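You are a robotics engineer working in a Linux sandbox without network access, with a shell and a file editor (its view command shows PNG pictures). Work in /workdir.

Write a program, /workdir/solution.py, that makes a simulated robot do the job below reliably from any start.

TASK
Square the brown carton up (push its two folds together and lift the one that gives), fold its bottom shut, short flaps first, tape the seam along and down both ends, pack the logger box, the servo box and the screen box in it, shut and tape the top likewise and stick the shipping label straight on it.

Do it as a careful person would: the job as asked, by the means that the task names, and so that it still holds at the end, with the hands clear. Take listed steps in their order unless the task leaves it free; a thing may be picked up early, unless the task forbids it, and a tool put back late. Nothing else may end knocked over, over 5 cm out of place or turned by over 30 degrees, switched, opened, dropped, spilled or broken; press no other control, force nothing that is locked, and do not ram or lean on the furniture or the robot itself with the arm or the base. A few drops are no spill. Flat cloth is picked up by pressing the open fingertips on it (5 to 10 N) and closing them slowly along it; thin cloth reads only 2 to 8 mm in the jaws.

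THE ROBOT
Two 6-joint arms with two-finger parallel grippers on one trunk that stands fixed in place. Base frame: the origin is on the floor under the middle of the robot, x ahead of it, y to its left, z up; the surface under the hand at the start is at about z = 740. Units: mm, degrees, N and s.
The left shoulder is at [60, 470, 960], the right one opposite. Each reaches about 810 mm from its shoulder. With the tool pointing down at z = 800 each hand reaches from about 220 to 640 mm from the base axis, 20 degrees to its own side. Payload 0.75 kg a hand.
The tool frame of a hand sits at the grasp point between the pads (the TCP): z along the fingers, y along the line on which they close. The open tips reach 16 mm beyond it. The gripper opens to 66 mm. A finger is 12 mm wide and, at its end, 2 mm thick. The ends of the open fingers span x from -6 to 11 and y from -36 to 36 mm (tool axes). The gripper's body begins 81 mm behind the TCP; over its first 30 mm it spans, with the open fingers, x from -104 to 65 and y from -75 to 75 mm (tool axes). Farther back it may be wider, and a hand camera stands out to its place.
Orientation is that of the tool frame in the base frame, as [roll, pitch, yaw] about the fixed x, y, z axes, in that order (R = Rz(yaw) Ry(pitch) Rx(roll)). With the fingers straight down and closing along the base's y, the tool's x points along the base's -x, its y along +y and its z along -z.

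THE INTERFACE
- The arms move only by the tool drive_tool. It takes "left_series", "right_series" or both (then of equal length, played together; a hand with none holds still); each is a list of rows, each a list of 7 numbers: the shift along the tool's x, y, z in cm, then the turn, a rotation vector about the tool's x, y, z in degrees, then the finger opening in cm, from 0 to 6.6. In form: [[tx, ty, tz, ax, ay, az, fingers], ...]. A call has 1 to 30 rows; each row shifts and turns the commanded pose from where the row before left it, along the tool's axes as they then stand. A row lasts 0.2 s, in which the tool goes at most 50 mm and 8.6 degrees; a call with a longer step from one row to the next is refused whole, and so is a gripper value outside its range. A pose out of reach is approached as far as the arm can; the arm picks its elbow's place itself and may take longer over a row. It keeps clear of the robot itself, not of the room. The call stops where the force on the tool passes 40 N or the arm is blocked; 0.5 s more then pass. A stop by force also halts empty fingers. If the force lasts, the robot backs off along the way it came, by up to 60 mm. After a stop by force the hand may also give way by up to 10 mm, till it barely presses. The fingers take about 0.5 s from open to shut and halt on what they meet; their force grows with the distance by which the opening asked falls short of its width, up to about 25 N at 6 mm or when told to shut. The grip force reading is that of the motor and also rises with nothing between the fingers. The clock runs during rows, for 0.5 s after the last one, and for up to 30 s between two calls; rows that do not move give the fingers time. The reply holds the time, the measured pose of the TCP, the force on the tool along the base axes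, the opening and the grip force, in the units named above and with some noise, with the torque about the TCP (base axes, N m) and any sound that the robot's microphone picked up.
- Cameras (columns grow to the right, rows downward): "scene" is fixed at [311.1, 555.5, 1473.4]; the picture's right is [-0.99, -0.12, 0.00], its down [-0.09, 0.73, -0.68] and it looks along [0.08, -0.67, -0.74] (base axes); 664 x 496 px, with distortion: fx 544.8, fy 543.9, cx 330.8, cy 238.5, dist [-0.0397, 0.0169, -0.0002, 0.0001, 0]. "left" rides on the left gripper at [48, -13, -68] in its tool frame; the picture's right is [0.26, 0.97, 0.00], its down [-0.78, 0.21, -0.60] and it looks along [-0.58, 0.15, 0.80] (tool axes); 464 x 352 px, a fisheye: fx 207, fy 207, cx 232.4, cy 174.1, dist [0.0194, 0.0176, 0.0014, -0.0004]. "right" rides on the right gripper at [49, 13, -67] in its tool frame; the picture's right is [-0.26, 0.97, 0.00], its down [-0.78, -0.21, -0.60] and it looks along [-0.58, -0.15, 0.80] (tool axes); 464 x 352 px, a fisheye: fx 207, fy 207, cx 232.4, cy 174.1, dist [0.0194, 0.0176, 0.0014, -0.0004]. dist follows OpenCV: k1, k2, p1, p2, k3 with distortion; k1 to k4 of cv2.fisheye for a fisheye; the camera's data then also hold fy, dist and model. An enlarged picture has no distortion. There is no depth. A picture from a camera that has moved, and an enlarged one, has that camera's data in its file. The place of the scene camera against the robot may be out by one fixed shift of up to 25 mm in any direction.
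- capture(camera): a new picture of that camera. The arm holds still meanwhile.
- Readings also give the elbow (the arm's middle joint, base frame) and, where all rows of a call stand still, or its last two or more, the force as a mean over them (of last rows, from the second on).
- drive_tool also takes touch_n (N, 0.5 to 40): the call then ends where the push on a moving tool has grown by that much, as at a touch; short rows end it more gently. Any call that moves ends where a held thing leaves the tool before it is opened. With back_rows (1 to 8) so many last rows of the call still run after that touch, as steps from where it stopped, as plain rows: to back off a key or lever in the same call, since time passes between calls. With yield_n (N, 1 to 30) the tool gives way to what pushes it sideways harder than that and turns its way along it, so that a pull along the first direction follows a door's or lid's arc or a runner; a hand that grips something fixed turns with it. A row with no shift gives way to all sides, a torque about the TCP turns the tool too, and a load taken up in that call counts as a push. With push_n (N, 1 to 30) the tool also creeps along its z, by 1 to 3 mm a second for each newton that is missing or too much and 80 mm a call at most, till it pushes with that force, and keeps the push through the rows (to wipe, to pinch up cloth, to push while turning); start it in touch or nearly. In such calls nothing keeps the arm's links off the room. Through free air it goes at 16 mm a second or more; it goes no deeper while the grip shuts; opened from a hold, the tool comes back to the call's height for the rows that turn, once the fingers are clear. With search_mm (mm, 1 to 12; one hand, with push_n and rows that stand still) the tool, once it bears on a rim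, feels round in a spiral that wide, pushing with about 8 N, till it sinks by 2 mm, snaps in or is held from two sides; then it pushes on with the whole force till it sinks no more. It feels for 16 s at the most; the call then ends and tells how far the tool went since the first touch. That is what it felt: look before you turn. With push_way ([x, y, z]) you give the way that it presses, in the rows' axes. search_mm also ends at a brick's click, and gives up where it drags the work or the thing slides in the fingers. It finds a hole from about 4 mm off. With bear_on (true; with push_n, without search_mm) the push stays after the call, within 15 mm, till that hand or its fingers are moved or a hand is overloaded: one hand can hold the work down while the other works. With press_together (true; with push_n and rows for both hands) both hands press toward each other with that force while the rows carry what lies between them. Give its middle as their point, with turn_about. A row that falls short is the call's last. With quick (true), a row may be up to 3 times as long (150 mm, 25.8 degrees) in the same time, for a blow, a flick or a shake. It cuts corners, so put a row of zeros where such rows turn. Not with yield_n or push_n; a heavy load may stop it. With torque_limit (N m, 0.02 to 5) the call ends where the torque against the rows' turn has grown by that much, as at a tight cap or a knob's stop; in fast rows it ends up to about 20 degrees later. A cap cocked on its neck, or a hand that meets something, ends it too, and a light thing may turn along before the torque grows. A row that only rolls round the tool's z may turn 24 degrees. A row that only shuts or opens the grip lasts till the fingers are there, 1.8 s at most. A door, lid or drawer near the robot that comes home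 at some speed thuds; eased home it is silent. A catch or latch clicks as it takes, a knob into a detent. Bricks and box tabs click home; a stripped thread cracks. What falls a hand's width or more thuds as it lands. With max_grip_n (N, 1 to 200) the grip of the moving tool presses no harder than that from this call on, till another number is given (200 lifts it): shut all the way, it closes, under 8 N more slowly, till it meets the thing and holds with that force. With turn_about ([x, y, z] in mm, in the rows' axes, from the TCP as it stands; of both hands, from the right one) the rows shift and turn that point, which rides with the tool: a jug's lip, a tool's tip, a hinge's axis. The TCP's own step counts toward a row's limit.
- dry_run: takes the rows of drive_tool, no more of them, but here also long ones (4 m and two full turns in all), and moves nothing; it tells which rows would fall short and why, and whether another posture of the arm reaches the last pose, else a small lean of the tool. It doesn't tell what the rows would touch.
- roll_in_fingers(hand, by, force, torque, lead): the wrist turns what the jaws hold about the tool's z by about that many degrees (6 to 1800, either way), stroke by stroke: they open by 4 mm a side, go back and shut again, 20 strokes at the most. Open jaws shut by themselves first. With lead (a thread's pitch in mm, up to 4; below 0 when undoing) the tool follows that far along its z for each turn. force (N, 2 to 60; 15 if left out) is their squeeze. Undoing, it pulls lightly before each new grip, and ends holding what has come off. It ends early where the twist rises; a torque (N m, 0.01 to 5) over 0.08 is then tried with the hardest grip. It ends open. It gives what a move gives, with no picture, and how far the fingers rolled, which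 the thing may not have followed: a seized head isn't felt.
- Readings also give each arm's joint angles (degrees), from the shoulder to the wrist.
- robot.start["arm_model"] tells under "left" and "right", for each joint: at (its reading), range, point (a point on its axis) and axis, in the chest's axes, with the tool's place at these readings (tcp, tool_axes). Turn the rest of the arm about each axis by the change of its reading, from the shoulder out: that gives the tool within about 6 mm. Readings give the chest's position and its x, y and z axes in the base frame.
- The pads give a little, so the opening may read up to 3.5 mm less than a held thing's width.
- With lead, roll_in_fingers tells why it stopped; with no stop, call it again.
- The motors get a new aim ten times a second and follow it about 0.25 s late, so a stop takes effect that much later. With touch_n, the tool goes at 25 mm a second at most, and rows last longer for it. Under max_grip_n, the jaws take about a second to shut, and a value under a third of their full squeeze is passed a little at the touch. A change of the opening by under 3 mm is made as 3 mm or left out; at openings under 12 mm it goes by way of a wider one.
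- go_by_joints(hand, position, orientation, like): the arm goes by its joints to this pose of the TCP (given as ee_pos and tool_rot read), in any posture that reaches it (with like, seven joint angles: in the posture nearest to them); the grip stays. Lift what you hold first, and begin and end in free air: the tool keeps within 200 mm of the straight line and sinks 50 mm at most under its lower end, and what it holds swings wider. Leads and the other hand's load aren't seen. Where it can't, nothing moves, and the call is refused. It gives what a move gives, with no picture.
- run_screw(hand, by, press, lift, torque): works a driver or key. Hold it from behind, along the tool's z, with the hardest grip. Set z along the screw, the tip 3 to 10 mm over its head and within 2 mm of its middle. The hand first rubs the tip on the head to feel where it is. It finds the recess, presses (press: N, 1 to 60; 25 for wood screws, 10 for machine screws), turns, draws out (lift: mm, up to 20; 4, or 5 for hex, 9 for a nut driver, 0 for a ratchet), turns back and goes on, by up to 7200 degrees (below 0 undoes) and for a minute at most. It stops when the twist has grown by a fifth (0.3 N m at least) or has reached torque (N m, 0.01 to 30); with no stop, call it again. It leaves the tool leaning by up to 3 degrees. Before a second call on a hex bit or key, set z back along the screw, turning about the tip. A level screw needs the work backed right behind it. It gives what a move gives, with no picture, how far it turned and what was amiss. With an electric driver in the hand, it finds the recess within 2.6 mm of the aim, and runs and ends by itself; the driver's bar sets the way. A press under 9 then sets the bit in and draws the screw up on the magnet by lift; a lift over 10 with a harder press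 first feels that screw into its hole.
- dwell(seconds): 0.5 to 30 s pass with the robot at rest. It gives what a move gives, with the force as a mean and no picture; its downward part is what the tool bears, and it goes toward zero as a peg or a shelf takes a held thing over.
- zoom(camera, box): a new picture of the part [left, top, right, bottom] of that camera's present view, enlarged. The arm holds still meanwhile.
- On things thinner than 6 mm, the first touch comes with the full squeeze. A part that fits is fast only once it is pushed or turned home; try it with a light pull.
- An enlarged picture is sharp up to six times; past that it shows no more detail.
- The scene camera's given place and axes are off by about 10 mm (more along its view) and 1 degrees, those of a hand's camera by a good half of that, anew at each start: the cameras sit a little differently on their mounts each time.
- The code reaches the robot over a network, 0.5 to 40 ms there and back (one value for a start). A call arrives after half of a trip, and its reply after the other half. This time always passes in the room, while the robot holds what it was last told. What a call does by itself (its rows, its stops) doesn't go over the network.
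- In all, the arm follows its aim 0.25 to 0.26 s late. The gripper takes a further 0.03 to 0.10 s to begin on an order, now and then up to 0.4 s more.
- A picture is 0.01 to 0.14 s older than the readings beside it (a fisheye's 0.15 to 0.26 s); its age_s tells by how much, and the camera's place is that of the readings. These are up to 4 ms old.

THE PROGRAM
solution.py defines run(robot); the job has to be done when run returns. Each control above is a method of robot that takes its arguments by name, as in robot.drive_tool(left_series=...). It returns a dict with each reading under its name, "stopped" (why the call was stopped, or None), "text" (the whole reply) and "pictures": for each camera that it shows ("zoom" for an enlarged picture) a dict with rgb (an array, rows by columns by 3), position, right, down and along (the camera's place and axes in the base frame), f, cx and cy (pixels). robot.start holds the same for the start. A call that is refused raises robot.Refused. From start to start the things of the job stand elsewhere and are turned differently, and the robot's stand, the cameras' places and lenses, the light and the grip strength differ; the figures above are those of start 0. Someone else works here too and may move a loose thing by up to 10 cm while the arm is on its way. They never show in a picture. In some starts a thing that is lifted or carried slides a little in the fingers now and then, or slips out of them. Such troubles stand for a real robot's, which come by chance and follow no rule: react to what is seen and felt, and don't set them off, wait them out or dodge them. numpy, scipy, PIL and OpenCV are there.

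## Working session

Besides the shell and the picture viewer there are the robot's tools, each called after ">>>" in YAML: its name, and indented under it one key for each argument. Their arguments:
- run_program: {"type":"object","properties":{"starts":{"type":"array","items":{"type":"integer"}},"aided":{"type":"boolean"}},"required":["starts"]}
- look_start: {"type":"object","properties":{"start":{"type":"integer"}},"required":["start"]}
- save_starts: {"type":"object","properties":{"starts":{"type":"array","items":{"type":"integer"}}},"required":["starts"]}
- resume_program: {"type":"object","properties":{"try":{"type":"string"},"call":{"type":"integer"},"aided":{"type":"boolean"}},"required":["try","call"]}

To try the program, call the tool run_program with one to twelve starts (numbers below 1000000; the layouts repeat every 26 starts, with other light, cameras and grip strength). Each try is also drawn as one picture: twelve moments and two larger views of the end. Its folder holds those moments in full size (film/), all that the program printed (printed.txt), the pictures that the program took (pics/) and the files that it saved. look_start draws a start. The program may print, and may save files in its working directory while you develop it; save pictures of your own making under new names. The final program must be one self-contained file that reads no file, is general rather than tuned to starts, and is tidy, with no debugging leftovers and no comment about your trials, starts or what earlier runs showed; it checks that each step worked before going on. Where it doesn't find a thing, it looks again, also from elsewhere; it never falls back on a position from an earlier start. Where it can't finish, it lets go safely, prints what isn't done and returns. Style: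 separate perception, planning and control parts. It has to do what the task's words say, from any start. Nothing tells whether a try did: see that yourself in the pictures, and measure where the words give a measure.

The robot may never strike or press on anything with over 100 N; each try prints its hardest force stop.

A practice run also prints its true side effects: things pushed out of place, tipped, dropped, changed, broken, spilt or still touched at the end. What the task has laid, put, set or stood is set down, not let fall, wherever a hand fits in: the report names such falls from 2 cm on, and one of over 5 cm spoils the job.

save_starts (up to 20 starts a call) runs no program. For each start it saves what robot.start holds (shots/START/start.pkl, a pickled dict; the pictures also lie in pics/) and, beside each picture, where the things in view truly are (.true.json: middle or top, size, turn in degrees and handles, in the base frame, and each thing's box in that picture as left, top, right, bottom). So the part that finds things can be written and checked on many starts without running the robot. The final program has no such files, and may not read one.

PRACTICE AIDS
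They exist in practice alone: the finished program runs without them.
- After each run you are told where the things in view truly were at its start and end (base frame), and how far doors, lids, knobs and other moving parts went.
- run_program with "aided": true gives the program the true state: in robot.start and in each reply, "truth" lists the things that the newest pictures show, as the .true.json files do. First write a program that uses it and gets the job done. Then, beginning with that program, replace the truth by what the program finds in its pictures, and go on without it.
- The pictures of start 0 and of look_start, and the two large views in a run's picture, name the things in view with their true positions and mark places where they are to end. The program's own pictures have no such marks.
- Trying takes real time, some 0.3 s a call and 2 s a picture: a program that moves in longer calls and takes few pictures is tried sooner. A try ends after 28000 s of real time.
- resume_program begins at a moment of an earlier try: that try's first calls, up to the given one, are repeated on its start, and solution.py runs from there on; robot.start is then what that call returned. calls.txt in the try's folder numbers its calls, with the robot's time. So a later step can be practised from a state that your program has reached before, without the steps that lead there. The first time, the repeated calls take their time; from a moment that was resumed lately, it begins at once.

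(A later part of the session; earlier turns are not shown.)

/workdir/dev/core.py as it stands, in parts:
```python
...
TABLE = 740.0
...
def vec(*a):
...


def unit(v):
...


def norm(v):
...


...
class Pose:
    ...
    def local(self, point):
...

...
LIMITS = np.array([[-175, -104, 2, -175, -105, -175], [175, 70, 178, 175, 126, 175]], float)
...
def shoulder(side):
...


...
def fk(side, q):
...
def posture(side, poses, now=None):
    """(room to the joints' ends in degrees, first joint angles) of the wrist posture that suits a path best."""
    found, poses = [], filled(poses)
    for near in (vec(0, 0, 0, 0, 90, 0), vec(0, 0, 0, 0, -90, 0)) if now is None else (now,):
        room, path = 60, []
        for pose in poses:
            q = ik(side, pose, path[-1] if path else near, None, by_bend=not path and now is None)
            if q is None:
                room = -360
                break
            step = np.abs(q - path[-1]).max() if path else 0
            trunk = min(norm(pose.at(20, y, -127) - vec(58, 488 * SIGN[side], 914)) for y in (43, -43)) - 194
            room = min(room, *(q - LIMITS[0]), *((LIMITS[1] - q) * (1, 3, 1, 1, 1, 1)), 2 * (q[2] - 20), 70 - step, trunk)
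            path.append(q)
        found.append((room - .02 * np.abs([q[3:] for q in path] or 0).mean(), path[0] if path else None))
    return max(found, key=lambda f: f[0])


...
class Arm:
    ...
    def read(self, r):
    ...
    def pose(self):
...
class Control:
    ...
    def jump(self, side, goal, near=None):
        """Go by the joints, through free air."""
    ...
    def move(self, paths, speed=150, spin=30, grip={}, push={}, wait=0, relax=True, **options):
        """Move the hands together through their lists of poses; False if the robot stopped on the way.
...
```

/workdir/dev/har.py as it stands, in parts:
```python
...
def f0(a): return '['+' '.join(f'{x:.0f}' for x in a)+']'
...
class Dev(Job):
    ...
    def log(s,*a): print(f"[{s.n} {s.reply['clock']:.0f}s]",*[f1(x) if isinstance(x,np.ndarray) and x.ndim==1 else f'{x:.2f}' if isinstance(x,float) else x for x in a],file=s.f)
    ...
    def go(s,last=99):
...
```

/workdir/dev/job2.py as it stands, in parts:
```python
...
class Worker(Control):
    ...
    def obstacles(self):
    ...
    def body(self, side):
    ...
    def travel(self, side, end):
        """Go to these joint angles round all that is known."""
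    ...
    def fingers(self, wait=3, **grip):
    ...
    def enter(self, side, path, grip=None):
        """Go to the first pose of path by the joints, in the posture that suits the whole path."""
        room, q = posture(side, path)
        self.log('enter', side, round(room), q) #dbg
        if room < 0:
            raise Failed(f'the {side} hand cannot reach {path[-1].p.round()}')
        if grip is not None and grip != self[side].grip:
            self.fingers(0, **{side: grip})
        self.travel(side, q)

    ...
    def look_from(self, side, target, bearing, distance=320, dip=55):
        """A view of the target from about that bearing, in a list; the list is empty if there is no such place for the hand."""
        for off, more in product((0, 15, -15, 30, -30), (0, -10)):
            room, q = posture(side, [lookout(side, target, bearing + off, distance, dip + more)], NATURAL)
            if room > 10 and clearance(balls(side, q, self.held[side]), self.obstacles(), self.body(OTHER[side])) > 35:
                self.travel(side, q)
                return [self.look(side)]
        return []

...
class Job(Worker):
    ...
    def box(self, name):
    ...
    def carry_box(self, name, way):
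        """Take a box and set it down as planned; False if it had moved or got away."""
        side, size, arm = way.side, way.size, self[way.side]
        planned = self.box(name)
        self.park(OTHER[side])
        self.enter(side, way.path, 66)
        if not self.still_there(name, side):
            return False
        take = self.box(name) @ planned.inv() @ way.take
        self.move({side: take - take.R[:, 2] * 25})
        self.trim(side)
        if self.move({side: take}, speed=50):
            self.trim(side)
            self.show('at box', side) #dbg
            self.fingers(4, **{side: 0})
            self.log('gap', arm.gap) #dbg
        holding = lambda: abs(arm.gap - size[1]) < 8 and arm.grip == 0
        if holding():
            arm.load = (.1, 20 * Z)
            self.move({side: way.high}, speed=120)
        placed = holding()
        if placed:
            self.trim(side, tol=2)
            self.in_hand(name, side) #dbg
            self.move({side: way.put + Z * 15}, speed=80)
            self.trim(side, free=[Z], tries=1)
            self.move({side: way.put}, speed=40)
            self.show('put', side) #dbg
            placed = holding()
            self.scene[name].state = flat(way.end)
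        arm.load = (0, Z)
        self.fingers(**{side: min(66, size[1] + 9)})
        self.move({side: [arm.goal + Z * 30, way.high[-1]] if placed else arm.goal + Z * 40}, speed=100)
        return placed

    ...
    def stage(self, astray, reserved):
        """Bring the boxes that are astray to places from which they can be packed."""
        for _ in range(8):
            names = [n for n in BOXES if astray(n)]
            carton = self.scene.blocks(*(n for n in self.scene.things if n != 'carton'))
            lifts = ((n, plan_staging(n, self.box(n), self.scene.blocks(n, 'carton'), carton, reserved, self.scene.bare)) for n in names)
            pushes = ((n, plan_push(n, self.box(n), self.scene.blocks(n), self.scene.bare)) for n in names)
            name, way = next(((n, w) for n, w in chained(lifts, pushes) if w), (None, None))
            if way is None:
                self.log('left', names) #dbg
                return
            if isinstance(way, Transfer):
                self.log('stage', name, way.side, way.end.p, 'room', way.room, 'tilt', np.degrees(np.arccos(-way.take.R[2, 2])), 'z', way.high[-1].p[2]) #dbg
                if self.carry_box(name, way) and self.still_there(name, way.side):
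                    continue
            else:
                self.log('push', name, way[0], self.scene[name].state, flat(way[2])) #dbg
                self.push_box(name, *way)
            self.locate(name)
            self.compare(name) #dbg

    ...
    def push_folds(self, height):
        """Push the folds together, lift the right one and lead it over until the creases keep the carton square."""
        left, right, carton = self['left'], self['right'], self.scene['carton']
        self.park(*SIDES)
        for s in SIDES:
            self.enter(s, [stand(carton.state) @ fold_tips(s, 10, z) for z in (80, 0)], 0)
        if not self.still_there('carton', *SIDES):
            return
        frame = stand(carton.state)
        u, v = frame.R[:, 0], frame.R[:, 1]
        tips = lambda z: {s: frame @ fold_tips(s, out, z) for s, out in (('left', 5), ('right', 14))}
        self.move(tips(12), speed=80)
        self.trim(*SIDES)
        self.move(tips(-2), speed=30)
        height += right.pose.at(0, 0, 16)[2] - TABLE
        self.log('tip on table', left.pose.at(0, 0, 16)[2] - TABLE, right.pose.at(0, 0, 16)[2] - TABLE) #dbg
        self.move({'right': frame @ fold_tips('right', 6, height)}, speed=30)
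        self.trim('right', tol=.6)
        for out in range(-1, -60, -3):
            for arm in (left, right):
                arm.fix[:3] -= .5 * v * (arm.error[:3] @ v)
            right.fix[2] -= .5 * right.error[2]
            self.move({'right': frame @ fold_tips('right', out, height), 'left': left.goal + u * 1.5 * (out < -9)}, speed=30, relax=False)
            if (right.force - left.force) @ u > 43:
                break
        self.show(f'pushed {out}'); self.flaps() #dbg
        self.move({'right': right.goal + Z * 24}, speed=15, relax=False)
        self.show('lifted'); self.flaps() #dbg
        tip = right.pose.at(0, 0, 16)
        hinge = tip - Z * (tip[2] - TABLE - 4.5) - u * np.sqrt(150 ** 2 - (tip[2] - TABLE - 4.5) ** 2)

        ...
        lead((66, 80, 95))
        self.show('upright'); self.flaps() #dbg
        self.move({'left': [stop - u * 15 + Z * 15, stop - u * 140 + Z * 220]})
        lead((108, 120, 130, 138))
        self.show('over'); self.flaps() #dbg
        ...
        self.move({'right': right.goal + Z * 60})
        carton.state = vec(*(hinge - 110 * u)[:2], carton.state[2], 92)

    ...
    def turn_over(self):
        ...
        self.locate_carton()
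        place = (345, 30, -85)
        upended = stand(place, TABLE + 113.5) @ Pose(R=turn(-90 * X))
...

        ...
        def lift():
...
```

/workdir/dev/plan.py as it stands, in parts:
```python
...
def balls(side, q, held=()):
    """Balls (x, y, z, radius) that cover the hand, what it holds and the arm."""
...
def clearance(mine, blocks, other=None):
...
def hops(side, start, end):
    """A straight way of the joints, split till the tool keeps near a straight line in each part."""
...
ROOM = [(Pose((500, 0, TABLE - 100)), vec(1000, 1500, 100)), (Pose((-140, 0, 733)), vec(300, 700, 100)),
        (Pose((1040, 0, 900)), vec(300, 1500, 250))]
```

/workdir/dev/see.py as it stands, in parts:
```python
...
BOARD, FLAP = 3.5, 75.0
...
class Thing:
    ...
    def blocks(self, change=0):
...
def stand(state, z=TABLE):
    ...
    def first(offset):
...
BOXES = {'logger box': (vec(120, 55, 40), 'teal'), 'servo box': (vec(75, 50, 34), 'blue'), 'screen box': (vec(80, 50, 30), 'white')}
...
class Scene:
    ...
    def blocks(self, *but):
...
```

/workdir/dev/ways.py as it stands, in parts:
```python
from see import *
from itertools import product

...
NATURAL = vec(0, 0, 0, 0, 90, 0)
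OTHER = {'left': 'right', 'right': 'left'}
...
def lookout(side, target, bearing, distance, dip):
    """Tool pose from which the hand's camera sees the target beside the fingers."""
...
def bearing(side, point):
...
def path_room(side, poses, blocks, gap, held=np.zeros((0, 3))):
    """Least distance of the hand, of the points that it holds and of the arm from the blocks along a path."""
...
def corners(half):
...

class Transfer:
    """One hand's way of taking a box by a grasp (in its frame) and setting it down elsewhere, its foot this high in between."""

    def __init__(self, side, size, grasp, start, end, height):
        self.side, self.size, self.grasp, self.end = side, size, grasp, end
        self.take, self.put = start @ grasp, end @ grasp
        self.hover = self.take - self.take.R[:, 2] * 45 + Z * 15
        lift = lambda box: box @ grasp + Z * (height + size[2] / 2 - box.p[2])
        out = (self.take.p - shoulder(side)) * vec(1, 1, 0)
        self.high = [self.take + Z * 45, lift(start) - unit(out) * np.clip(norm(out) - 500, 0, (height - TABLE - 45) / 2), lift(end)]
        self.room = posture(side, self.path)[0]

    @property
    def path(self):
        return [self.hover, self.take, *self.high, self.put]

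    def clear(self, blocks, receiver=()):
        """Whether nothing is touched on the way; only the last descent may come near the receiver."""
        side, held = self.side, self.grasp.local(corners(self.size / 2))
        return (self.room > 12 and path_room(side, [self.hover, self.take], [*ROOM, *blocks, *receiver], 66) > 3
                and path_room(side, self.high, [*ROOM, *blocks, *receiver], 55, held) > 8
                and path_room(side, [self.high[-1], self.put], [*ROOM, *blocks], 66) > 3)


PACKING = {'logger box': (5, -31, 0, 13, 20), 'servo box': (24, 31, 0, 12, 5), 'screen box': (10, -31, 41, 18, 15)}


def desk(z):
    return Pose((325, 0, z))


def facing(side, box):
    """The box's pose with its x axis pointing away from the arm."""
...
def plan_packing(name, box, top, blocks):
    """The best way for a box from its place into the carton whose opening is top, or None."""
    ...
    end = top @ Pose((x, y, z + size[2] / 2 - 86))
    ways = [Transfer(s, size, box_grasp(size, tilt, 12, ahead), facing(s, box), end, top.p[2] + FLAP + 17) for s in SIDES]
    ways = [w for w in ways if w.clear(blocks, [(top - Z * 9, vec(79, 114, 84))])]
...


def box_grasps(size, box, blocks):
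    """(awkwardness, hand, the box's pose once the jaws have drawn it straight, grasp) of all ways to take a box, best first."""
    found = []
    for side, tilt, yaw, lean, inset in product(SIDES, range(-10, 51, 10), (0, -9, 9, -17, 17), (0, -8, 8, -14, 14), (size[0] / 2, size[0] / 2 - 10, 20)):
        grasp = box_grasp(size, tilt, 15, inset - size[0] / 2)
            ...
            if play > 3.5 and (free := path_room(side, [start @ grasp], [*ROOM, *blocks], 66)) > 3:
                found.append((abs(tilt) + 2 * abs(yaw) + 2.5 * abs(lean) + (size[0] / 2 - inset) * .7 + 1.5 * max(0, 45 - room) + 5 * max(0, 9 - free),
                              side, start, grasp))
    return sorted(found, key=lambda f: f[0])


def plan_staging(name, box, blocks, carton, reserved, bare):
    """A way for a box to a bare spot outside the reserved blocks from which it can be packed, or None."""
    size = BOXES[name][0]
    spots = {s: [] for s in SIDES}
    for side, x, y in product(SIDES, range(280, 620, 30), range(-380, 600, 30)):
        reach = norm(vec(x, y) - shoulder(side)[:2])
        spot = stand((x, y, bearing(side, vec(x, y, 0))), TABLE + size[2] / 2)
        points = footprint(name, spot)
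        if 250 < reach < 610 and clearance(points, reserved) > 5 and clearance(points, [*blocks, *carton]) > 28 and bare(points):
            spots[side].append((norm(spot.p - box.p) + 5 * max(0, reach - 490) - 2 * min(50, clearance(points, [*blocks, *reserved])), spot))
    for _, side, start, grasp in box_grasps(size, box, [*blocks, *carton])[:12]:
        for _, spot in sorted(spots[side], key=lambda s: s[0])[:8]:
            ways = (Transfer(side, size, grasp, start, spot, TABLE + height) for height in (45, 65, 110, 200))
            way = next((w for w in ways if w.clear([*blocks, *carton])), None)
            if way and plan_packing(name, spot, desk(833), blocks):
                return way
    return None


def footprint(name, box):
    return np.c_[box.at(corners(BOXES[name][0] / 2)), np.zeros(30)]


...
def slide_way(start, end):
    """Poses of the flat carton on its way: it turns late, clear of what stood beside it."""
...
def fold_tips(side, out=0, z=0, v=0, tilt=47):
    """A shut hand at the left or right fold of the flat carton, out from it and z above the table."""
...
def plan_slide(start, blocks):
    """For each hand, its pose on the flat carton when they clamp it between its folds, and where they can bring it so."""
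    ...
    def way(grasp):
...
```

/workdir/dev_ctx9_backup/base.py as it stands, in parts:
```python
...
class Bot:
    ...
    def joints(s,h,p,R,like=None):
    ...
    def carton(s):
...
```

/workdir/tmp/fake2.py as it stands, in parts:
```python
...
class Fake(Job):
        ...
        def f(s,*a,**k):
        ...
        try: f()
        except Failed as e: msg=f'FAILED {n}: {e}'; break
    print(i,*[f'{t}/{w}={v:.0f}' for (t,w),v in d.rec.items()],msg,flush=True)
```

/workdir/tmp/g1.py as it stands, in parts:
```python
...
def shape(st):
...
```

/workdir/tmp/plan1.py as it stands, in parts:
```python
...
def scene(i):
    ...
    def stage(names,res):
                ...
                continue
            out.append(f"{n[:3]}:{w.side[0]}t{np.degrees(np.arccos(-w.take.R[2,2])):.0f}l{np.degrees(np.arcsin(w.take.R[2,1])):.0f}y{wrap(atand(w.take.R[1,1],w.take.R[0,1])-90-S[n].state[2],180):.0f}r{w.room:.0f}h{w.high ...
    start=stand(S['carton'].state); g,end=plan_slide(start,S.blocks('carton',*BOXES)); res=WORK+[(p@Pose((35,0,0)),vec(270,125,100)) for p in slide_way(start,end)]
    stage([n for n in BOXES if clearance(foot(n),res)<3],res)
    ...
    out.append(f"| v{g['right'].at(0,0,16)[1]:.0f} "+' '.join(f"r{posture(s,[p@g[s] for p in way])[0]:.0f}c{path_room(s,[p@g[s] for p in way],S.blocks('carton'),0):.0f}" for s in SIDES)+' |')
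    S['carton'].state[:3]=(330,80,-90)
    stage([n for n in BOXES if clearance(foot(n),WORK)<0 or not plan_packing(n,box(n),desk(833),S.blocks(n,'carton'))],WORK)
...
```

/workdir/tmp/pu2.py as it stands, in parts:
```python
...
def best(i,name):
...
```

```bash
cd /workdir && python3 - <<'E'
p='dev/job2.py'; s=open(p).read()
s=s.replace("place = (345, 30, -85)","place = (345, 30, -92)")
s=s.replace("fold_tips(s, 10, z) for z","fold_tips(s, 10, z, -12) for z").replace("fold_tips(s, out, z) for s, out","fold_tips(s, out, z, -12) for s, out").replace("fold_tips('right', 6, height)","fold_tips('right', 6, height, -12)").replace("fold_tips('right', out, height)","fold_tips('right', out, height, -12)")
s=s.replace("carton.state = vec(*(hinge - 110 * u)[:2], carton.state[2], 92)","carton.state = vec(*(hinge - 110 * u + 12 * v)[:2], carton.state[2], 92)")
open(p,'w').write(s)
p='tmp/fake2.py'; s=open(p).read()
s=s.replace("except Failed as e: msg=f'FAILED {n}: {e}'; break","except Failed as e: msg=f'FAILED {n}: {e}'; 'V' in os.environ and traceback.print_exc(); break")
open(p,'w').write(s)
E
cd tmp; python3 fake2.py 21;  V=l:joint python3 fake2.py 20 2>&1 | tail -22 | cut -c1-200
```

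```text
21 1carry_box/l:sing=1 1slide/r:sing=12 1slide/r:lab=11 2push_folds/r:lab=8 7quarter_turn/l:base=9 10carry_box/r:lab=7 15shove/r:sing=12 
  File "/workdir/tmp/fake2.py", line 55, in <module>
    try: f()
         ~^^
  File "/workdir/dev/job2.py", line 233, in make_room
    self.stage(lambda n: within(n, WORK) or not plan_packing(n, self.box(n), desk(833), self.scene.blocks(n, 'carton')), WORK)
    ~~~~~~~~~~^^^^^^^^^^^^^^^^^^^^^^^^^^^^^^^^^^^^^^^^^^^^^^^^^^^^^^^^^^^^^^^^^^^^^^^^^^^^^^^^^^^^^^^^^^^^^^^^^^^^^^^^^^^^^^^^
  File "/workdir/dev/job2.py", line 210, in stage
    if self.carry_box(name, way) and self.still_there(name, way.side):
       ~~~~~~~~~~~~~~^^^^^^^^^^^
  File "/workdir/tmp/fake2.py", line 47, in f
    old=s.tag; s.skip={skip if skip!=0 else a[0]}; s.tag=f'{s.at}{n}'; r=getattr(Job,n)(s,*a,**k); s.tag=old; return r
                                                                         ~~~~~~~~~~~~~~^^^^^^^^^^
  File "/workdir/dev/job2.py", line 164, in carry_box
    self.move({side: way.high}, speed=120)
    ~~~~~~~~~^^^^^^^^^^^^^^^^^^^^^^^^^^^^^
  File "/workdir/dev/core.py", line 318, in move
    plan[s].append((goal, *arm.command(goal, strain, *plan[s][-1][1:3])))
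                           ~~~~~~~~~~~^^^^^^^^^^^^^^^^^^^^^^^^^^^^^^^^^
  File "/workdir/dev/core.py", line 249, in command
    raise Failed(f'the {self.side} hand cannot reach {goal.p.round()}')
core.Failed: the left hand cannot reach [507. 493. 842.]
20 FAILED making room: the left hand cannot reach [507. 493. 842.]
```

```bash
cd /workdir && python3 - <<'E'
p='dev/core.py'; s=open(p).read()
s=s.replace("""            room = min(room, *(q - LIMITS[0]), *((LIMITS[1] - q) * (1, 3, 1, 1, 1, 1)), 2 * (q[2] - 20), 70 - step, trunk)
            path.append(q)
""","""            path.append(q)
            bend = max(0, q[4] * np.sign(path[0][4]))
            room = min(room, *(q - LIMITS[0]), *((LIMITS[1] - q) * (1, 3, 1, 1, 1, 1)), 2 * (q[2] - 20), 70 - step, trunk, 4 + bend * 1.2)
""")
s=s.replace('''    """(room to the joints' ends in degrees, first joint angles) of the wrist posture that suits a path best."""''','''    """(room to the joints' ends and to a straight wrist, joint angles along it) for the wrist posture that suits a path best."""''')
s=s.replace("path[0] if path else None))","path))")
open(p,'w').write(s)
p='dev/job2.py'; s=open(p).read()
s=s.replace("""        room, q = posture(side, path)
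        self.log('enter', side, round(room), q) #dbg""","""        room, joints = posture(side, path)
        self.log('enter', side, round(room), *joints[:1]) #dbg""")
s=s.replace("""            self.fingers(0, **{side: grip})
        self.travel(side, q)""","""            self.fingers(0, **{side: grip})
        self.travel(side, joints[0])""")
s=s.replace("""            room, q = posture(side, [lookout(side, target, bearing + off, distance, dip + more)], NATURAL)
            if room > 10 and clearance(balls(side, q, self.held[side]), self.obstacles(), self.body(OTHER[side])) > 35:
                self.travel(side, q)""","""            room, joints = posture(side, [lookout(side, target, bearing + off, distance, dip + more)], NATURAL)
            if room > 3 and clearance(balls(side, joints[0], self.held[side]), self.obstacles(), self.body(OTHER[side])) > 35:
                self.travel(side, joints[0])""")
s=s.replace("self.enter(side, way.path, 66)","self.enter(side, way.rise, 66)")
s=s.replace("""            self.move({side: way.high}, speed=120)
""","""            self.move({side: way.rise[2:]}, speed=120)
            self.jump(side, way.above, arm.q)
""")
s=s.replace("[arm.goal + Z * 30, way.high[-1]] if placed","[arm.goal + Z * 30, way.above] if placed").replace("way.high[-1].p[2]","way.above.p[2]")
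open(p,'w').write(s)
p='dev/ways.py'; s=open(p).read()
a=s.index("        self.hover = "); b=s.index("PACKING = ")
s=s[:a]+'''        lift = lambda box: box @ grasp + Z * (height + size[2] / 2 - box.p[2])
        out = (self.take.p - shoulder(side)) * vec(1, 1, 0)
        self.rise = [self.take - self.take.R[:, 2] * 45 + Z * 15, self.take, self.take + Z * 45,
                     lift(start) - unit(out) * np.clip(norm(out) - 500, 0, (height - TABLE - 45) / 2)]
        self.above = lift(end)
        self.room, joints = posture(side, self.rise)
        if self.room > 0:
            room, descent = posture(side, [self.above, self.put], joints[-1])
            self.room, self.swing = min(self.room, room), (joints[-1], *descent[:1])

    def clear(self, blocks, receiver=()):
        """Whether nothing is touched on the way; only the last descent may come near the receiver."""
        side, held, everything = self.side, self.grasp.local(corners(self.size / 2)), [*ROOM, *blocks, *receiver]
        return (self.room > 12 and len(hops(side, *self.swing)) == 1 and path_room(side, self.rise[:2], everything, 66) > 3
                and path_room(side, self.rise[2:] + [fk(side, q) for q in np.linspace(*self.swing, 8)], everything, 55, held) > 8
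                and path_room(side, [self.above, self.put], [*ROOM, *blocks], 66) > 3)


'''+s[b:]
open(p,'w').write(s)
p='tmp/plan1.py'; s=open(p).read()
s=s.replace("w.high[-1]","w.above").replace("(330,80,-90)","(324,80,-90)").replace("plan_slide(start,S.blocks","plan_slide(start,ROOM[1:]+S.blocks")
open(p,'w').write(s)
E
grep -n "posture(" dev/*.py | grep -v "^dev/job.py" | grep -v "\[0\]" | cut -c1-150; cd tmp; (python3 plan1.py 0 1 2 3 4 5 6 7 8 9 10 11 12 > f1.txt 2>&1 & python3 plan1.py 13 14 15 16 17 18 19 20 21 22 23 24 25 > f2.txt 2>&1; wait); cat f1.txt f2.txt | cut -c1-260
```

```text
dev/core.py:173:def posture(side, poses, now=None):
dev/ex.py:27:            m,q=posture(h,[clamp(p,0)[h] for p in [T]+P]); print(h,m,q); c.jump(h,clamp(T,25)[h]+Z*120,q)
dev/job2.py:39:        room, joints = posture(side, path)
dev/job2.py:64:            room, joints = posture(side, [lookout(side, target, bearing + off, distance, dip + more)], NATURAL)
dev/ways.py:68:        self.room, joints = posture(side, self.rise)
dev/ways.py:70:            room, descent = posture(side, [self.above, self.put], joints[-1])
0 | v0 r45c71 r28c92 | log:lt8l8y0r48h45[400 460] scr:rt30l0y0r32h45[550 -110] sq 42 lrr 2s
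1 log:lt0l0y0r45h45[370 430] | v0 r39c73 r31c89 | scr:rt21l8y0r22h110[490 -350] sq 53 llr 5s
2 ser:lt0l0y0r47h45[400 430] | v0 r35c75 r31c16 | scr:rt40l0y9r15h45[490 -350] sq 53 llr 3s
3 log:lt40l0y0r19h65[400 460] | v0 r42c40 r31c15 | ser:lt14l14y0r38h45[550 520] sq 135 llr 2s
4 log:lt0l0y0r45h45[370 430] | v0 r35c73 r31c28 | ser:lt21l8y0r28h45[520 520] STUCK['screen box'] sq 96 ll- 5s
5 log:lt0l0y0r48h45[400 430] ser:lt30l0y0r12h45[550 520] | v0 r44c77 r27c20 | sq 63 llr 3s
6 log:lt0l0y0r48h45[400 430] | v0 r45c77 r27c85 | sq 85 lrr 2s
7 log:lt0l0y-0r48h45[400 430] | v0 r36c77 r31c30 | scr:rt40l0y0r15h65[460 -320] PUSH ser:lt52[26 13 -51]r13 ser:lt40l0y0r14h45[520 520] sq 33 llr 5s
8 log:lt0l0y0r41h45[340 430] ser:lt0l0y0r59h45[490 520] | v0 r43c69 r31c25 | PUSH scr:lt41[-16 -40 60]r37 scr:lt50l0y0r21h45[550 190] sq 122 lll 6s
9 ser:lt20l0y0r28h45[520 520] | v0 r45c93 r31c15 | log:lt50l0y0r20h65[400 430] PUSH scr:rt52[4 15 -34]r25 scr:rt50l-8y-9r16h110[460 -320] sq 33 llr 4s
10 | v0 r37c164 r31c59 | log:lt21l-8y0r23h45[520 520] scr:rt40l0y0r15h65[460 -350] sq 47 lrr 2s
11 log:lt0l0y0r48h45[400 430] ser:lt0l0y0r44h65[370 550] | v0 r31c74 r32c5 | PUSH scr:rt52[25 -12 48]r15 scr:rt40l0y0r15h45[490 -350] sq 53 llr 7s
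12 log:lt0l0y0r41h45[340 430] | v30 r35c35 r24c87 | ser:lt40l0y0r15h45[490 520] scr:lt50l0y0r19h45[550 190] sq 64 lll 3s
13 log:lt0l0y0r48h45[400 430] | v0 r30c52 r27c49 | ser:lt40l0y0r15h45[490 520] PUSH scr:rt41[15 -13 35]r40 scr:rt50l0y0r17h110[460 -320] sq 33 llr 6s
14 ser:lt0l0y0r47h45[400 430] | v0 r44c79 r31c112 | log:lt40l0y0r15h45[520 520] sq 92 llr 2s
15 log:lt0l0y0r48h45[400 430] | v0 r45c77 r31c15 | scr:rt24l-14y-9r19h110[460 -320] PUSH ser:lt41[-10 -28 53]r37 ser:lt40l0y0r14h45[520 520] sq 33 llr 5s
16 log:lt0l0y0r41h45[340 430] ser:lt0l0y0r52h45[520 520] PUSH scr:lt41[4 73 -26]r41 | v0 r45c-15 r29c78 | STUCK['screen box'] sq 129 lll 21s
17 log:lt0l0y0r45h45[370 430] | v0 r45c64 r31c63 | scr:rt14l-14y0r20h110[460 -320] sq 33 llr 2s
18 log:lt0l0y0r41h45[340 430] ser:lt0l0y0r59h45[490 520] | v0 r37c69 r31c59 | scr:rt20l0y0r17h110[460 -350] sq 47 llr 5s
19 log:lt0l0y0r48h45[400 430] scr:lt20l0y0r27h45[520 520] | v0 r42c41 r31c15 | sq 135 lll 3s
20 ser:lt0l0y0r47h45[400 430] | v0 r44c79 r30c102 | log:lt40l0y0r15h45[520 520] scr:lt30l0y0r24h45[550 190] sq 76 lll 3s
21 log:lt20l0y-0r12h45[400 430] ser:rt0l0y-0r43h110[610 -380] scr:lt0l0y0r60h45[520 520] | v30 r50c73 r17c11 | sq 5 lrl 4s
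22 log:lt0l0y0r45h45[370 430] ser:lt0l0y0r44h65[370 550] scr:lt0l0y0r49h45[520 520] | v0 r38c71 r24c91 | sq 124 lll 5s
23 log:lt0l0y0r41h45[340 430] scr:lt0l0y0r44h45[490 520] | v0 r33c69 r31c52 | PUSH ser:rt52[-46 54 -35]r13 ser:lt30l0y0r25h45[550 190] sq 107 lll 9s
24 log:lt0l0y0r48h45[400 430] | v0 r37c77 r31c15 | ser:lt20l0y0r25h45[520 520] scr:rt24l-14y-9r17h110[460 -350] sq 47 llr 4s
25 log:lt0l0y0r48h45[400 430] | v-85 r36c84 r27c5 | ser:lt21l8y0r32h45[550 520] scr:rt30l0y0r13h65[550 -290] sq 47 llr 3s
```

```bash
cd /workdir/tmp && cat > st.py <<'E'
from plan1 import *
for i in (4,16):
    S=scene(i); n='screen box'; b=S[n].shape(S[n].state)[0][0]; size=BOXES[n][0]; print(i,S[n].state,S['label'].state)
    bl=S.blocks(*BOXES,'carton')
    for c,side,start,g in box_grasps(size,b,bl)[:8]:
        w=Transfer(side,size,g,start,stand((460,-320,20) if side=='right' else (550,190,-30),755),850)
        print(round(c),side,round(w.room),[f0(ik(side,p,NATURAL,None)[[1,2,3,4]]) for p in w.rise],round(path_room(side,w.rise[:2],bl,66)))
E
python3 st.py
```

```text
4 [ 638.  -90. -134.] [ 626. -242.  -18.]
107 right 4 ['[53 56 12 43]', '[64 44 11 43]', '[60 44 10 47]', '[46 58 10 47]'] 4
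108 right 4 ['[49 70 8 21]', '[60 57 7 22]', '[55 58 6 26]', '[42 70 6 27]'] 8
109 right 4 ['[51 60 -1 38]', '[63 48 -1 38]', '[58 48 -1 43]', '[45 61 -1 43]'] 7
129 right 4 ['[52 59 8 39]', '[63 47 8 39]', '[58 47 7 44]', '[45 61 7 44]'] 10
129 right 4 ['[48 73 28 23]', '[59 60 26 23]', '[54 61 22 27]', '[41 72 21 29]'] 4
130 right 4 ['[49 69 26 24]', '[61 56 23 25]', '[56 57 20 29]', '[43 69 20 30]'] 4
16 [393. 137. -15.] [ 626. -237.  -20.]
0 left 40 ['[32 88 -0 60]', '[39 89 -0 52]', '[34 88 -0 58]', '[28 85 -0 67]'] 290
7 left 44 ['[31 90 -0 59]', '[38 92 -0 51]', '[33 91 -0 57]', '[27 87 -0 66]'] 295
10 left -360 ['[40 75 5 74]', '[44 79 5 65]', '[40 78 5 71]', '[34 75 5 80]'] 271
10 left 50 ['[27 99 -7 46]', '[35 98 -9 39]', '[29 97 -8 45]', '[23 94 -7 55]'] 307
14 left 46 ['[30 93 -0 58]', '[36 94 -0 49]', '[31 93 -0 55]', '[25 90 -0 65]'] 301
17 left 8 ['[38 78 5 73]', '[43 82 5 64]', '[38 81 5 70]', '[33 78 5 79]'] 277
17 left 49 ['[26 101 -8 46]', '[34 100 -9 38]', '[28 100 -8 44]', '[22 96 -7 54]'] 313
18 left 40 ['[32 88 -0 60]', '[39 89 -0 52]', '[34 88 -0 58]', '[28 85 -0 67]'] 279
```

```bash
cd /workdir && python3 - <<'E'
p='dev/ways.py'; s=open(p).read()
a=s.index("class Transfer"); b=s.index("PACKING = ")
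s=s[:a]+'''class Transfer:
    """One hand's way of taking a box by a grasp (in its frame) and setting it down elsewhere.

    It rises and descends in a straight line, and swings by the joints in between with the box's foot at height."""

    def __init__(self, side, size, grasp, start, end, height, descent=35):
        self.side, self.size, self.grasp, self.end = side, size, grasp, end
        take, put = start @ grasp, end @ grasp
        lift = lambda box: box @ grasp + Z * (height + size[2] / 2 - box.p[2])
        out = (take.p - shoulder(side)) * vec(1, 1, 0)
        self.rise = [take - take.R[:, 2] * 45 + Z * 15, take, take + Z * 35]
        self.descent = [put + Z * descent if descent else lift(end), put]
        self.room, joints = posture(side, self.rise)
        self.swing = joints[-1:]
        high = [lift(start) - unit(out) * np.clip(norm(out) - 500, 0, (height - TABLE - 45) / 2), lift(end)]
        for path in [[pose] for pose in high if pose.p[2] > take.p[2] + 50] + [self.descent]:
            if self.room > 0:
                room, joints = posture(side, path, self.swing[-1])
                self.room, self.swing = min(self.room, room + 10 * (len(path) == 1)), self.swing + joints[:1]

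    def clear(self, blocks, receiver=()):
        """Whether nothing is touched on the way; only the last descent may come near the receiver."""
        side, held, everything = self.side, self.grasp.local(corners(self.size / 2)), [*ROOM, *blocks, *receiver]
        legs = list(zip(self.swing, self.swing[1:]))
        return (self.room > 12 and all(len(hops(side, *leg)) == 1 for leg in legs) and path_room(side, self.rise[:2], everything, 66) > 3
                and path_room(side, [fk(side, q) for leg in legs for q in np.linspace(*leg, 6)], everything, 55, held) > 8
                and path_room(side, self.descent, [*ROOM, *blocks], 66) > 3)


'''+s[b:]
s=s.replace("facing(s, box), end, top.p[2] + FLAP + 17)","facing(s, box), end, top.p[2] + FLAP + 17, None)")
s=s.replace("for height in (45, 65, 110, 200))","for height in (35, 65, 110, 200))")
open(p,'w').write(s)
p='dev/job2.py'; s=open(p).read()
s=s.replace("take = self.box(name) @ planned.inv() @ way.take","take, (above, put) = self.box(name) @ planned.inv() @ way.rise[1], way.descent")
s=s.replace("""            self.move({side: way.rise[2:]}, speed=120)
            self.jump(side, way.above, arm.q)
""","""            self.move({side: take + Z * 35}, speed=100)
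            for before, q in zip(way.swing, way.swing[1:]):
                if holding() and norm(q - before) > 1:
                    self.jump(side, fk(side, q), q)
""")
s=s.replace("way.put + Z * 15","put + Z * 15").replace("{side: way.put}","{side: put}").replace("[arm.goal + Z * 30, way.above] if placed","[put + Z * 30, above] if placed")
s=s.replace("np.degrees(np.arccos(-way.take.R[2, 2])), 'z', way.above.p[2])","np.degrees(np.arccos(-way.rise[1].R[2, 2])), len(way.swing))")
open(p,'w').write(s)
p='tmp/plan1.py'; s=open(p).read()
s=s.replace("w.above.p[2]-w.put.p[2]","max(fk(w.side,q).p[2] for q in w.swing)-w.descent[1].p[2]").replace("w.take","w.rise[1]")
open(p,'w').write(s)
E
cd tmp; (python3 plan1.py 0 1 2 3 4 5 6 7 8 9 10 11 12 > f1.txt 2>&1 & python3 plan1.py 13 14 15 16 17 18 19 20 21 22 23 24 25 > f2.txt 2>&1; wait); cat f1.txt f2.txt | cut -c1-260
```

```text
0 | v0 r45c71 r28c92 | log:lt8l8y0r48h35[400 460] scr:rt30l0y0r32h35[550 -110] sq 42 lrr 2s
1 log:lt0l0y0r45h35[370 430] | v0 r39c73 r31c89 | scr:rt40l0y0r17h110[490 -350] sq 53 llr 2s
2 ser:lt0l0y0r47h35[400 430] | v0 r35c75 r31c16 | scr:rt40l0y9r17h65[490 -350] sq 53 llr 3s
3 log:lt40l0y0r24h65[400 460] | v0 r42c40 r31c15 | ser:lt14l14y0r38h35[550 520] sq 135 llr 2s
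4 log:lt0l0y0r45h35[370 430] | v0 r35c73 r31c28 | ser:lt21l8y0r28h35[520 520] scr:rt41l-8y0r17h110[490 -350] sq 53 llr 3s
5 log:lt0l0y0r48h35[400 430] ser:lt30l0y0r12h35[550 520] | v0 r44c77 r27c20 | sq 63 llr 3s
6 log:lt0l0y0r48h35[400 430] | v0 r45c77 r27c85 | sq 85 lrr 2s
7 log:lt0l0y-0r48h35[400 430] | v0 r36c77 r31c30 | scr:rt40l0y0r14h110[520 -320] PUSH ser:lt52[26 13 -51]r13 ser:lt40l0y0r16h35[520 520] sq 57 llr 4s
8 log:lt0l0y0r41h35[340 430] ser:lt0l0y0r59h35[490 520] | v0 r43c69 r31c25 | PUSH scr:lt41[-16 -40 60]r37 scr:lt50l0y0r23h65[550 190] sq 122 lll 5s
9 ser:lt20l0y0r28h35[520 520] | v0 r45c93 r31c15 | log:lt40l0y0r12h35[400 430] PUSH scr:rt52[4 15 -34]r25 scr:rt41l-8y0r15h110[460 -320] sq 33 llr 3s
10 | v0 r37c164 r31c59 | log:lt21l-8y0r23h35[520 520] scr:rt40l0y0r18h65[490 -350] sq 53 lrr 2s
11 log:lt0l0y0r48h35[400 430] ser:lt0l0y0r44h65[370 550] | v0 r31c74 r32c5 | PUSH scr:rt52[25 -12 48]r15 scr:rt40l0y0r13h35[520 -350] sq 63 llr 6s
12 log:lt0l0y0r41h35[340 430] | v30 r35c35 r24c87 | ser:lt40l0y0r14h35[520 520] scr:lt50l0y0r19h65[550 190] sq 64 lll 3s
13 log:lt0l0y0r48h35[400 430] | v0 r30c52 r27c49 | ser:lt40l0y0r14h35[520 520] PUSH scr:rt41[15 -13 35]r40 scr:rt40l0y0r17h110[490 -350] sq 53 llr 4s
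14 ser:lt0l0y0r47h35[400 430] | v0 r44c79 r31c112 | log:lt40l0y0r14h65[550 520] sq 92 llr 2s
15 log:lt0l0y0r48h35[400 430] | v0 r45c77 r31c15 | scr:rt24l-14y-9r19h110[460 -320] PUSH ser:lt41[-10 -28 53]r37 ser:lt40l0y0r16h35[520 520] sq 33 llr 4s
16 log:lt0l0y0r41h65[340 430] ser:lt0l0y0r52h35[520 520] PUSH scr:lt41[4 73 -26]r41 | v0 r45c-15 r29c78 | STUCK['screen box'] sq 129 lll 21s
17 log:lt0l0y0r45h35[370 430] | v0 r45c64 r31c63 | scr:rt14l-14y0r20h110[460 -320] sq 33 llr 2s
18 log:lt0l0y0r41h65[340 430] ser:lt0l0y0r59h35[490 520] | v0 r37c69 r31c59 | scr:rt30l0y0r13h110[370 -380] sq 25 llr 4s
19 log:lt0l0y0r48h35[400 430] scr:lt20l0y0r27h65[520 520] | v0 r42c41 r31c15 | sq 135 lll 3s
20 ser:lt0l0y0r47h35[400 430] | v0 r44c79 r30c102 | log:lt40l0y0r14h65[550 520] scr:lt30l0y0r24h35[550 190] sq 76 lll 3s
21 log:lt20l0y-0r12h35[400 430] ser:rt0l0y-0r46h110[610 -380] scr:lt0l0y0r60h35[520 520] | v30 r50c73 r17c11 | sq 5 lrl 4s
22 log:lt0l0y0r45h35[370 430] ser:lt0l0y0r44h65[370 550] scr:lt0l0y0r49h35[520 520] | v0 r38c71 r24c91 | sq 124 lll 5s
23 log:lt0l0y0r41h35[340 430] scr:lt0l0y0r44h35[490 520] | v0 r33c69 r31c52 | ser:rt41l8y9r16h110[490 -350] sq 49 lrl 4s
24 log:lt0l0y0r48h35[400 430] | v0 r37c77 r31c15 | ser:lt20l0y0r25h35[520 520] scr:rt31l-8y-9r13h110[370 -380] sq 25 llr 3s
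25 log:lt0l0y0r48h35[400 430] | v-85 r36c84 r27c5 | ser:lt21l8y0r32h35[550 520] scr:rt30l0y0r13h65[550 -290] sq 47 llr 3s
```

```bash
cd /workdir && python3 - <<'E'
p='dev/ways.py'; s=open(p).read()
s=s.replace("""                found.append((abs(tilt) + 2 * abs(yaw) + 2.5 * abs(lean) + (size[0] / 2 - inset) * .7 + 1.5 * max(0, 45 - room) + 5 * max(0, 9 - free),
                              side, start, grasp))
    return sorted(found, key=lambda f: f[0])
""","""                awkward = abs(tilt) + 2 * abs(yaw) + 2.5 * abs(lean) + (size[0] / 2 - inset) * .7 + 1.5 * max(0, 45 - room) + 5 * max(0, 9 - free)
                found.setdefault((side, tilt), []).append((awkward, side, start, grasp))
    best = lambda grasps: sorted(grasps, key=lambda g: g[0])
    return best(g for alike in found.values() for g in best(alike)[:3])
""")
s=s.replace("""best first.\"\"\"
    found = []
    for side, tilt, yaw""","""best first.\"\"\"
    found = {}
    for side, tilt, yaw""").replace("of all ways to take a box","of various ways to take a box")
s=s.replace("in box_grasps(size, box, [*blocks, *carton])[:12]:","in box_grasps(size, box, [*blocks, *carton])[:24]:")
open(p,'w').write(s)
E
cd tmp; (python3 plan1.py 0 1 2 3 4 5 6 7 8 9 10 11 12 > f1.txt 2>&1 & python3 plan1.py 13 14 15 16 17 18 19 20 21 22 23 24 25 > f2.txt 2>&1; wait); cat f1.txt f2.txt | grep -E "STUCK|PUSH|^16|rror" | cut -c1-260; (python3 fake2.py 0 1 2 3 4 5 6 7 8 9 10 11 12 > f1.txt 2>&1 & python3 fake2.py 13 14 15 16 17 18 19 20 21 22 23 24 25 > f2.txt 2>&1; wait); cat f1.txt f2.txt | sed 's/7quarter_turn.l:base=9//; s/15shove.r:sing=12//' | cut -c1-200
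```

```text
7 log:lt0l0y-0r48h35[400 430] | v0 r36c77 r31c30 | scr:rt40l0y0r14h110[520 -320] PUSH ser:lt52[26 13 -51]r13 ser:lt40l0y0r16h35[520 520] sq 57 llr 4s
8 log:lt0l0y0r41h35[340 430] ser:lt0l0y0r59h35[490 520] | v0 r43c69 r31c25 | PUSH scr:lt41[-16 -40 60]r37 scr:lt50l0y0r23h65[550 190] sq 122 lll 6s
9 ser:lt20l0y0r28h35[520 520] | v0 r45c93 r31c15 | log:lt40l0y0r12h35[400 430] PUSH scr:rt52[4 15 -34]r25 scr:rt41l-8y0r15h110[460 -320] sq 33 llr 3s
11 log:lt0l0y0r48h35[400 430] ser:lt0l0y0r44h65[370 550] | v0 r31c74 r32c5 | PUSH scr:rt52[25 -12 48]r15 scr:rt40l0y0r13h35[520 -350] sq 63 llr 7s
13 log:lt0l0y0r48h35[400 430] | v0 r30c52 r27c49 | ser:lt40l0y0r14h35[520 520] PUSH scr:rt41[15 -13 35]r40 scr:rt40l0y0r17h110[490 -350] sq 53 llr 4s
15 log:lt0l0y0r48h35[400 430] | v0 r45c77 r31c15 | scr:rt24l-14y-9r19h110[460 -320] PUSH ser:lt41[-10 -28 53]r37 ser:lt40l0y0r16h35[520 520] sq 33 llr 4s
16 log:lt0l0y0r41h65[340 430] ser:lt0l0y0r52h35[520 520] PUSH scr:lt41[4 73 -26]r41 | v0 r45c-15 r29c78 | STUCK['screen box'] sq 129 lll 22s
0  10carry_box/r:lab=9  
1 1carry_box/r:sing=11   
2 1carry_box/r:sing=11   
3  11carry_box/r:lab=8  
4 1carry_box/r:lab=1 1carry_box/r:sing=11   
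5 1carry_box/l:sing=7   
6   
7 1carry_box/r:sing=9 1push_box/l:sing=8 1carry_box/l:sing=10  11carry_box/r:tap=11  
8 6return_gun/r:base=1  14return_gun/r:base=1  
9 1push_box/r:lab=7 1carry_box/r:lab=5  11carry_box/r:tap=6  
10 1carry_box/r:sing=12   
11 1slide/r:lab=3 1push_box/r:sing=8 1carry_box/r:sing=7   
12 1carry_box/l:sing=8   
13 1carry_box/l:sing=8 1push_box/r:lab=6   
14 1carry_box/l:sing=8  11carry_box/r:lab=11  
15 1carry_box/l:sing=10  11carry_box/r:tap=6  
16 1push_box/l:base=7 1/l:body=7 1slide/l:scr=-12 2push_folds/l:scr=-4  11carry_box/l:sing=7  
17  11carry_box/r:tap=6  
18 1carry_box/r:sing=8  11carry_box/r:sing=8  
19   
20 1carry_box/l:sing=8   
21 1carry_box/l:sing=7 1slide/r:sing=12 1slide/r:lab=11 2push_folds/r:lab=8  10carry_box/r:lab=7  
22   
23 1carry_box/r:sing=10   
24 1carry_box/r:sing=8  11carry_box/r:sing=8  
25 1slide/r:tap=5 1carry_box/r:sing=8 1carry_box/r:tap=6   
```

```bash
cd /workdir/tmp && cat > st.py <<'E'
from plan1 import *
S=scene(16); print({n:f0(t.state) for n,t in S.things.items()})
S['logger box'].state=vec(340,430,-8); S['servo box'].state=vec(520,520,6)
name='screen box'; box=S[name].shape(S[name].state)[0][0]; size=BOXES[name][0]
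start=stand(S['carton'].state); g,end=plan_slide(start,ROOM[1:]+S.blocks('carton',*BOXES)); reserved=WORK+[(p@Pose((35,0,0)),vec(270,125,100)) for p in slide_way(start,end)]
blocks=S.blocks(name,'carton'); carton=S.blocks(*(n for n in S.things if n!='carton'))
bare=lambda p: not((p[:,0]>465)&(p[:,1]>255)&(p[:,1]<475)).any()
for side, x, y in product(SIDES, range(280, 620, 30), range(-380, 600, 30)):
    reach = norm(vec(x, y) - shoulder(side)[:2])
    spot = stand((x, y, bearing(side, vec(x, y, 0))), TABLE + size[2] / 2)
    points = footprint(name, spot)
    if 250 < reach < 610 and clearance(points, reserved) > 5 and clearance(points, [*blocks, *carton]) > 28 and bare(points):
        print(side,x,y,round(reach),bool(plan_packing(name,spot,desk(833),blocks)))
print([(s,round(c)) for c,s,_,_ in box_grasps(size,box,[*blocks,*carton])])
E
python3 st.py
```

```text
{'carton': '[372 -62 -97 2]', 'label': '[626 -237 -20]', 'tape gun': '[540 -480 0]', 'logger box': '[290 148 93]', 'servo box': '[522 178 98]', 'screen box': '[393 137 -15]'}
left 310 550 262 False
left 310 580 273 False
left 340 550 291 False
left 340 580 301 False
left 370 520 314 False
left 370 550 320 False
left 370 580 329 False
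left 400 520 344 False
left 400 550 349 False
left 400 580 357 False
left 550 190 564 True
left 580 160 605 True
left 580 190 591 True
right 550 -350 504 True
[('left', 0), ('left', 7), ('left', 10), ('left', 10), ('left', 14), ('left', 17), ('left', 17), ('left', 24), ('left', 24), ('left', 33), ('left', 42), ('left', 44), ('left', 54), ('left', 55), ('left', 58), ('left', 61), ('left', 62), ('left', 62), ('left', 64), ('left', 66), ('left', 68)]
```

```bash
cd /workdir && python3 - <<'E'
p='dev/ways.py'; s=open(p).read()
a=s.index("def plan_staging"); b=s.index("def footprint")
s=s[:a]+'''def plan_staging(name, box, blocks, carton, reserved, bare):
    """A way for a box to a bare spot outside the reserved blocks from which it can be packed, or None."""
    size = BOXES[name][0]

    @cache
    def spots(side):
        found = []
        for x, y in product(range(280, 620, 30), range(-380, 600, 30)):
            reach = norm(vec(x, y) - shoulder(side)[:2])
            spot = stand((x, y, bearing(side, vec(x, y, 0))), TABLE + size[2] / 2)
            points = footprint(name, spot)
            if 250 < reach < 610 and clearance(points, reserved) > 5 and clearance(points, [*blocks, *carton]) > 28 and bare(points):
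                found.append((norm(spot.p - box.p) + 5 * max(0, reach - 490) - 2 * min(50, clearance(points, [*blocks, *reserved])), spot))
        return list(islice((spot for _, spot in sorted(found, key=lambda f: f[0]) if plan_packing(name, spot, desk(833), blocks)), 6))

    ways = (Transfer(side, size, grasp, start, spot, TABLE + height) for _, side, start, grasp in box_grasps(size, box, [*blocks, *carton])[:24]
            for spot in spots(side) for height in (35, 65, 110, 200))
    return next((w for w in ways if w.clear([*blocks, *carton])), None)


'''+s[b:]
s=s.replace("from itertools import product","from itertools import islice, product\nfrom functools import cache")
open(p,'w').write(s)
E
cd tmp; (python3 plan1.py 0 1 2 3 4 5 6 7 8 9 10 11 12 > f1.txt 2>&1 & python3 plan1.py 13 14 15 16 17 18 19 20 21 22 23 24 25 > f2.txt 2>&1; wait); cat f1.txt f2.txt | grep -E "STUCK|PUSH|^16|rror" | cut -c1-260
cat > ../solution.py <<'E'
import sys; sys.path.insert(0,'/workdir/dev')
from har import *
def run(robot):
    Dev(robot).go()
E
```

```text
7 log:lt0l0y-0r48h35[400 430] | v0 r36c77 r31c30 | scr:rt40l0y0r14h110[520 -320] PUSH ser:lt52[26 13 -51]r13 ser:lt40l0y0r16h35[520 520] sq 57 llr 4s
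8 log:lt0l0y0r41h35[340 430] ser:lt0l0y0r59h35[490 520] | v0 r43c69 r31c25 | PUSH scr:lt41[-16 -40 60]r37 scr:lt50l0y0r23h65[550 190] sq 122 lll 5s
9 ser:lt20l0y0r28h35[520 520] | v0 r45c93 r31c15 | log:lt40l0y0r12h35[400 430] PUSH scr:rt52[4 15 -34]r25 scr:rt41l-8y0r15h110[460 -320] sq 33 llr 4s
11 log:lt0l0y0r48h35[400 430] ser:lt0l0y0r44h65[370 550] | v0 r31c74 r32c5 | PUSH scr:rt52[25 -12 48]r15 scr:rt40l0y0r13h35[520 -350] sq 63 llr 6s
13 log:lt0l0y0r48h35[400 430] | v0 r30c52 r27c49 | ser:lt40l0y0r14h35[520 520] PUSH scr:rt41[15 -13 35]r40 scr:rt40l0y0r17h110[490 -350] sq 53 llr 4s
15 log:lt0l0y0r48h35[400 430] | v0 r45c77 r31c15 | scr:rt24l-14y-9r19h110[460 -320] PUSH ser:lt41[-10 -28 53]r37 ser:lt40l0y0r16h35[520 520] sq 33 llr 4s
16 log:lt0l0y0r41h65[340 430] ser:lt0l0y0r52h35[520 520] scr:lt0l0y0r40h35[550 190] | v0 r45c40 r29c78 | sq 129 lll 5s
```

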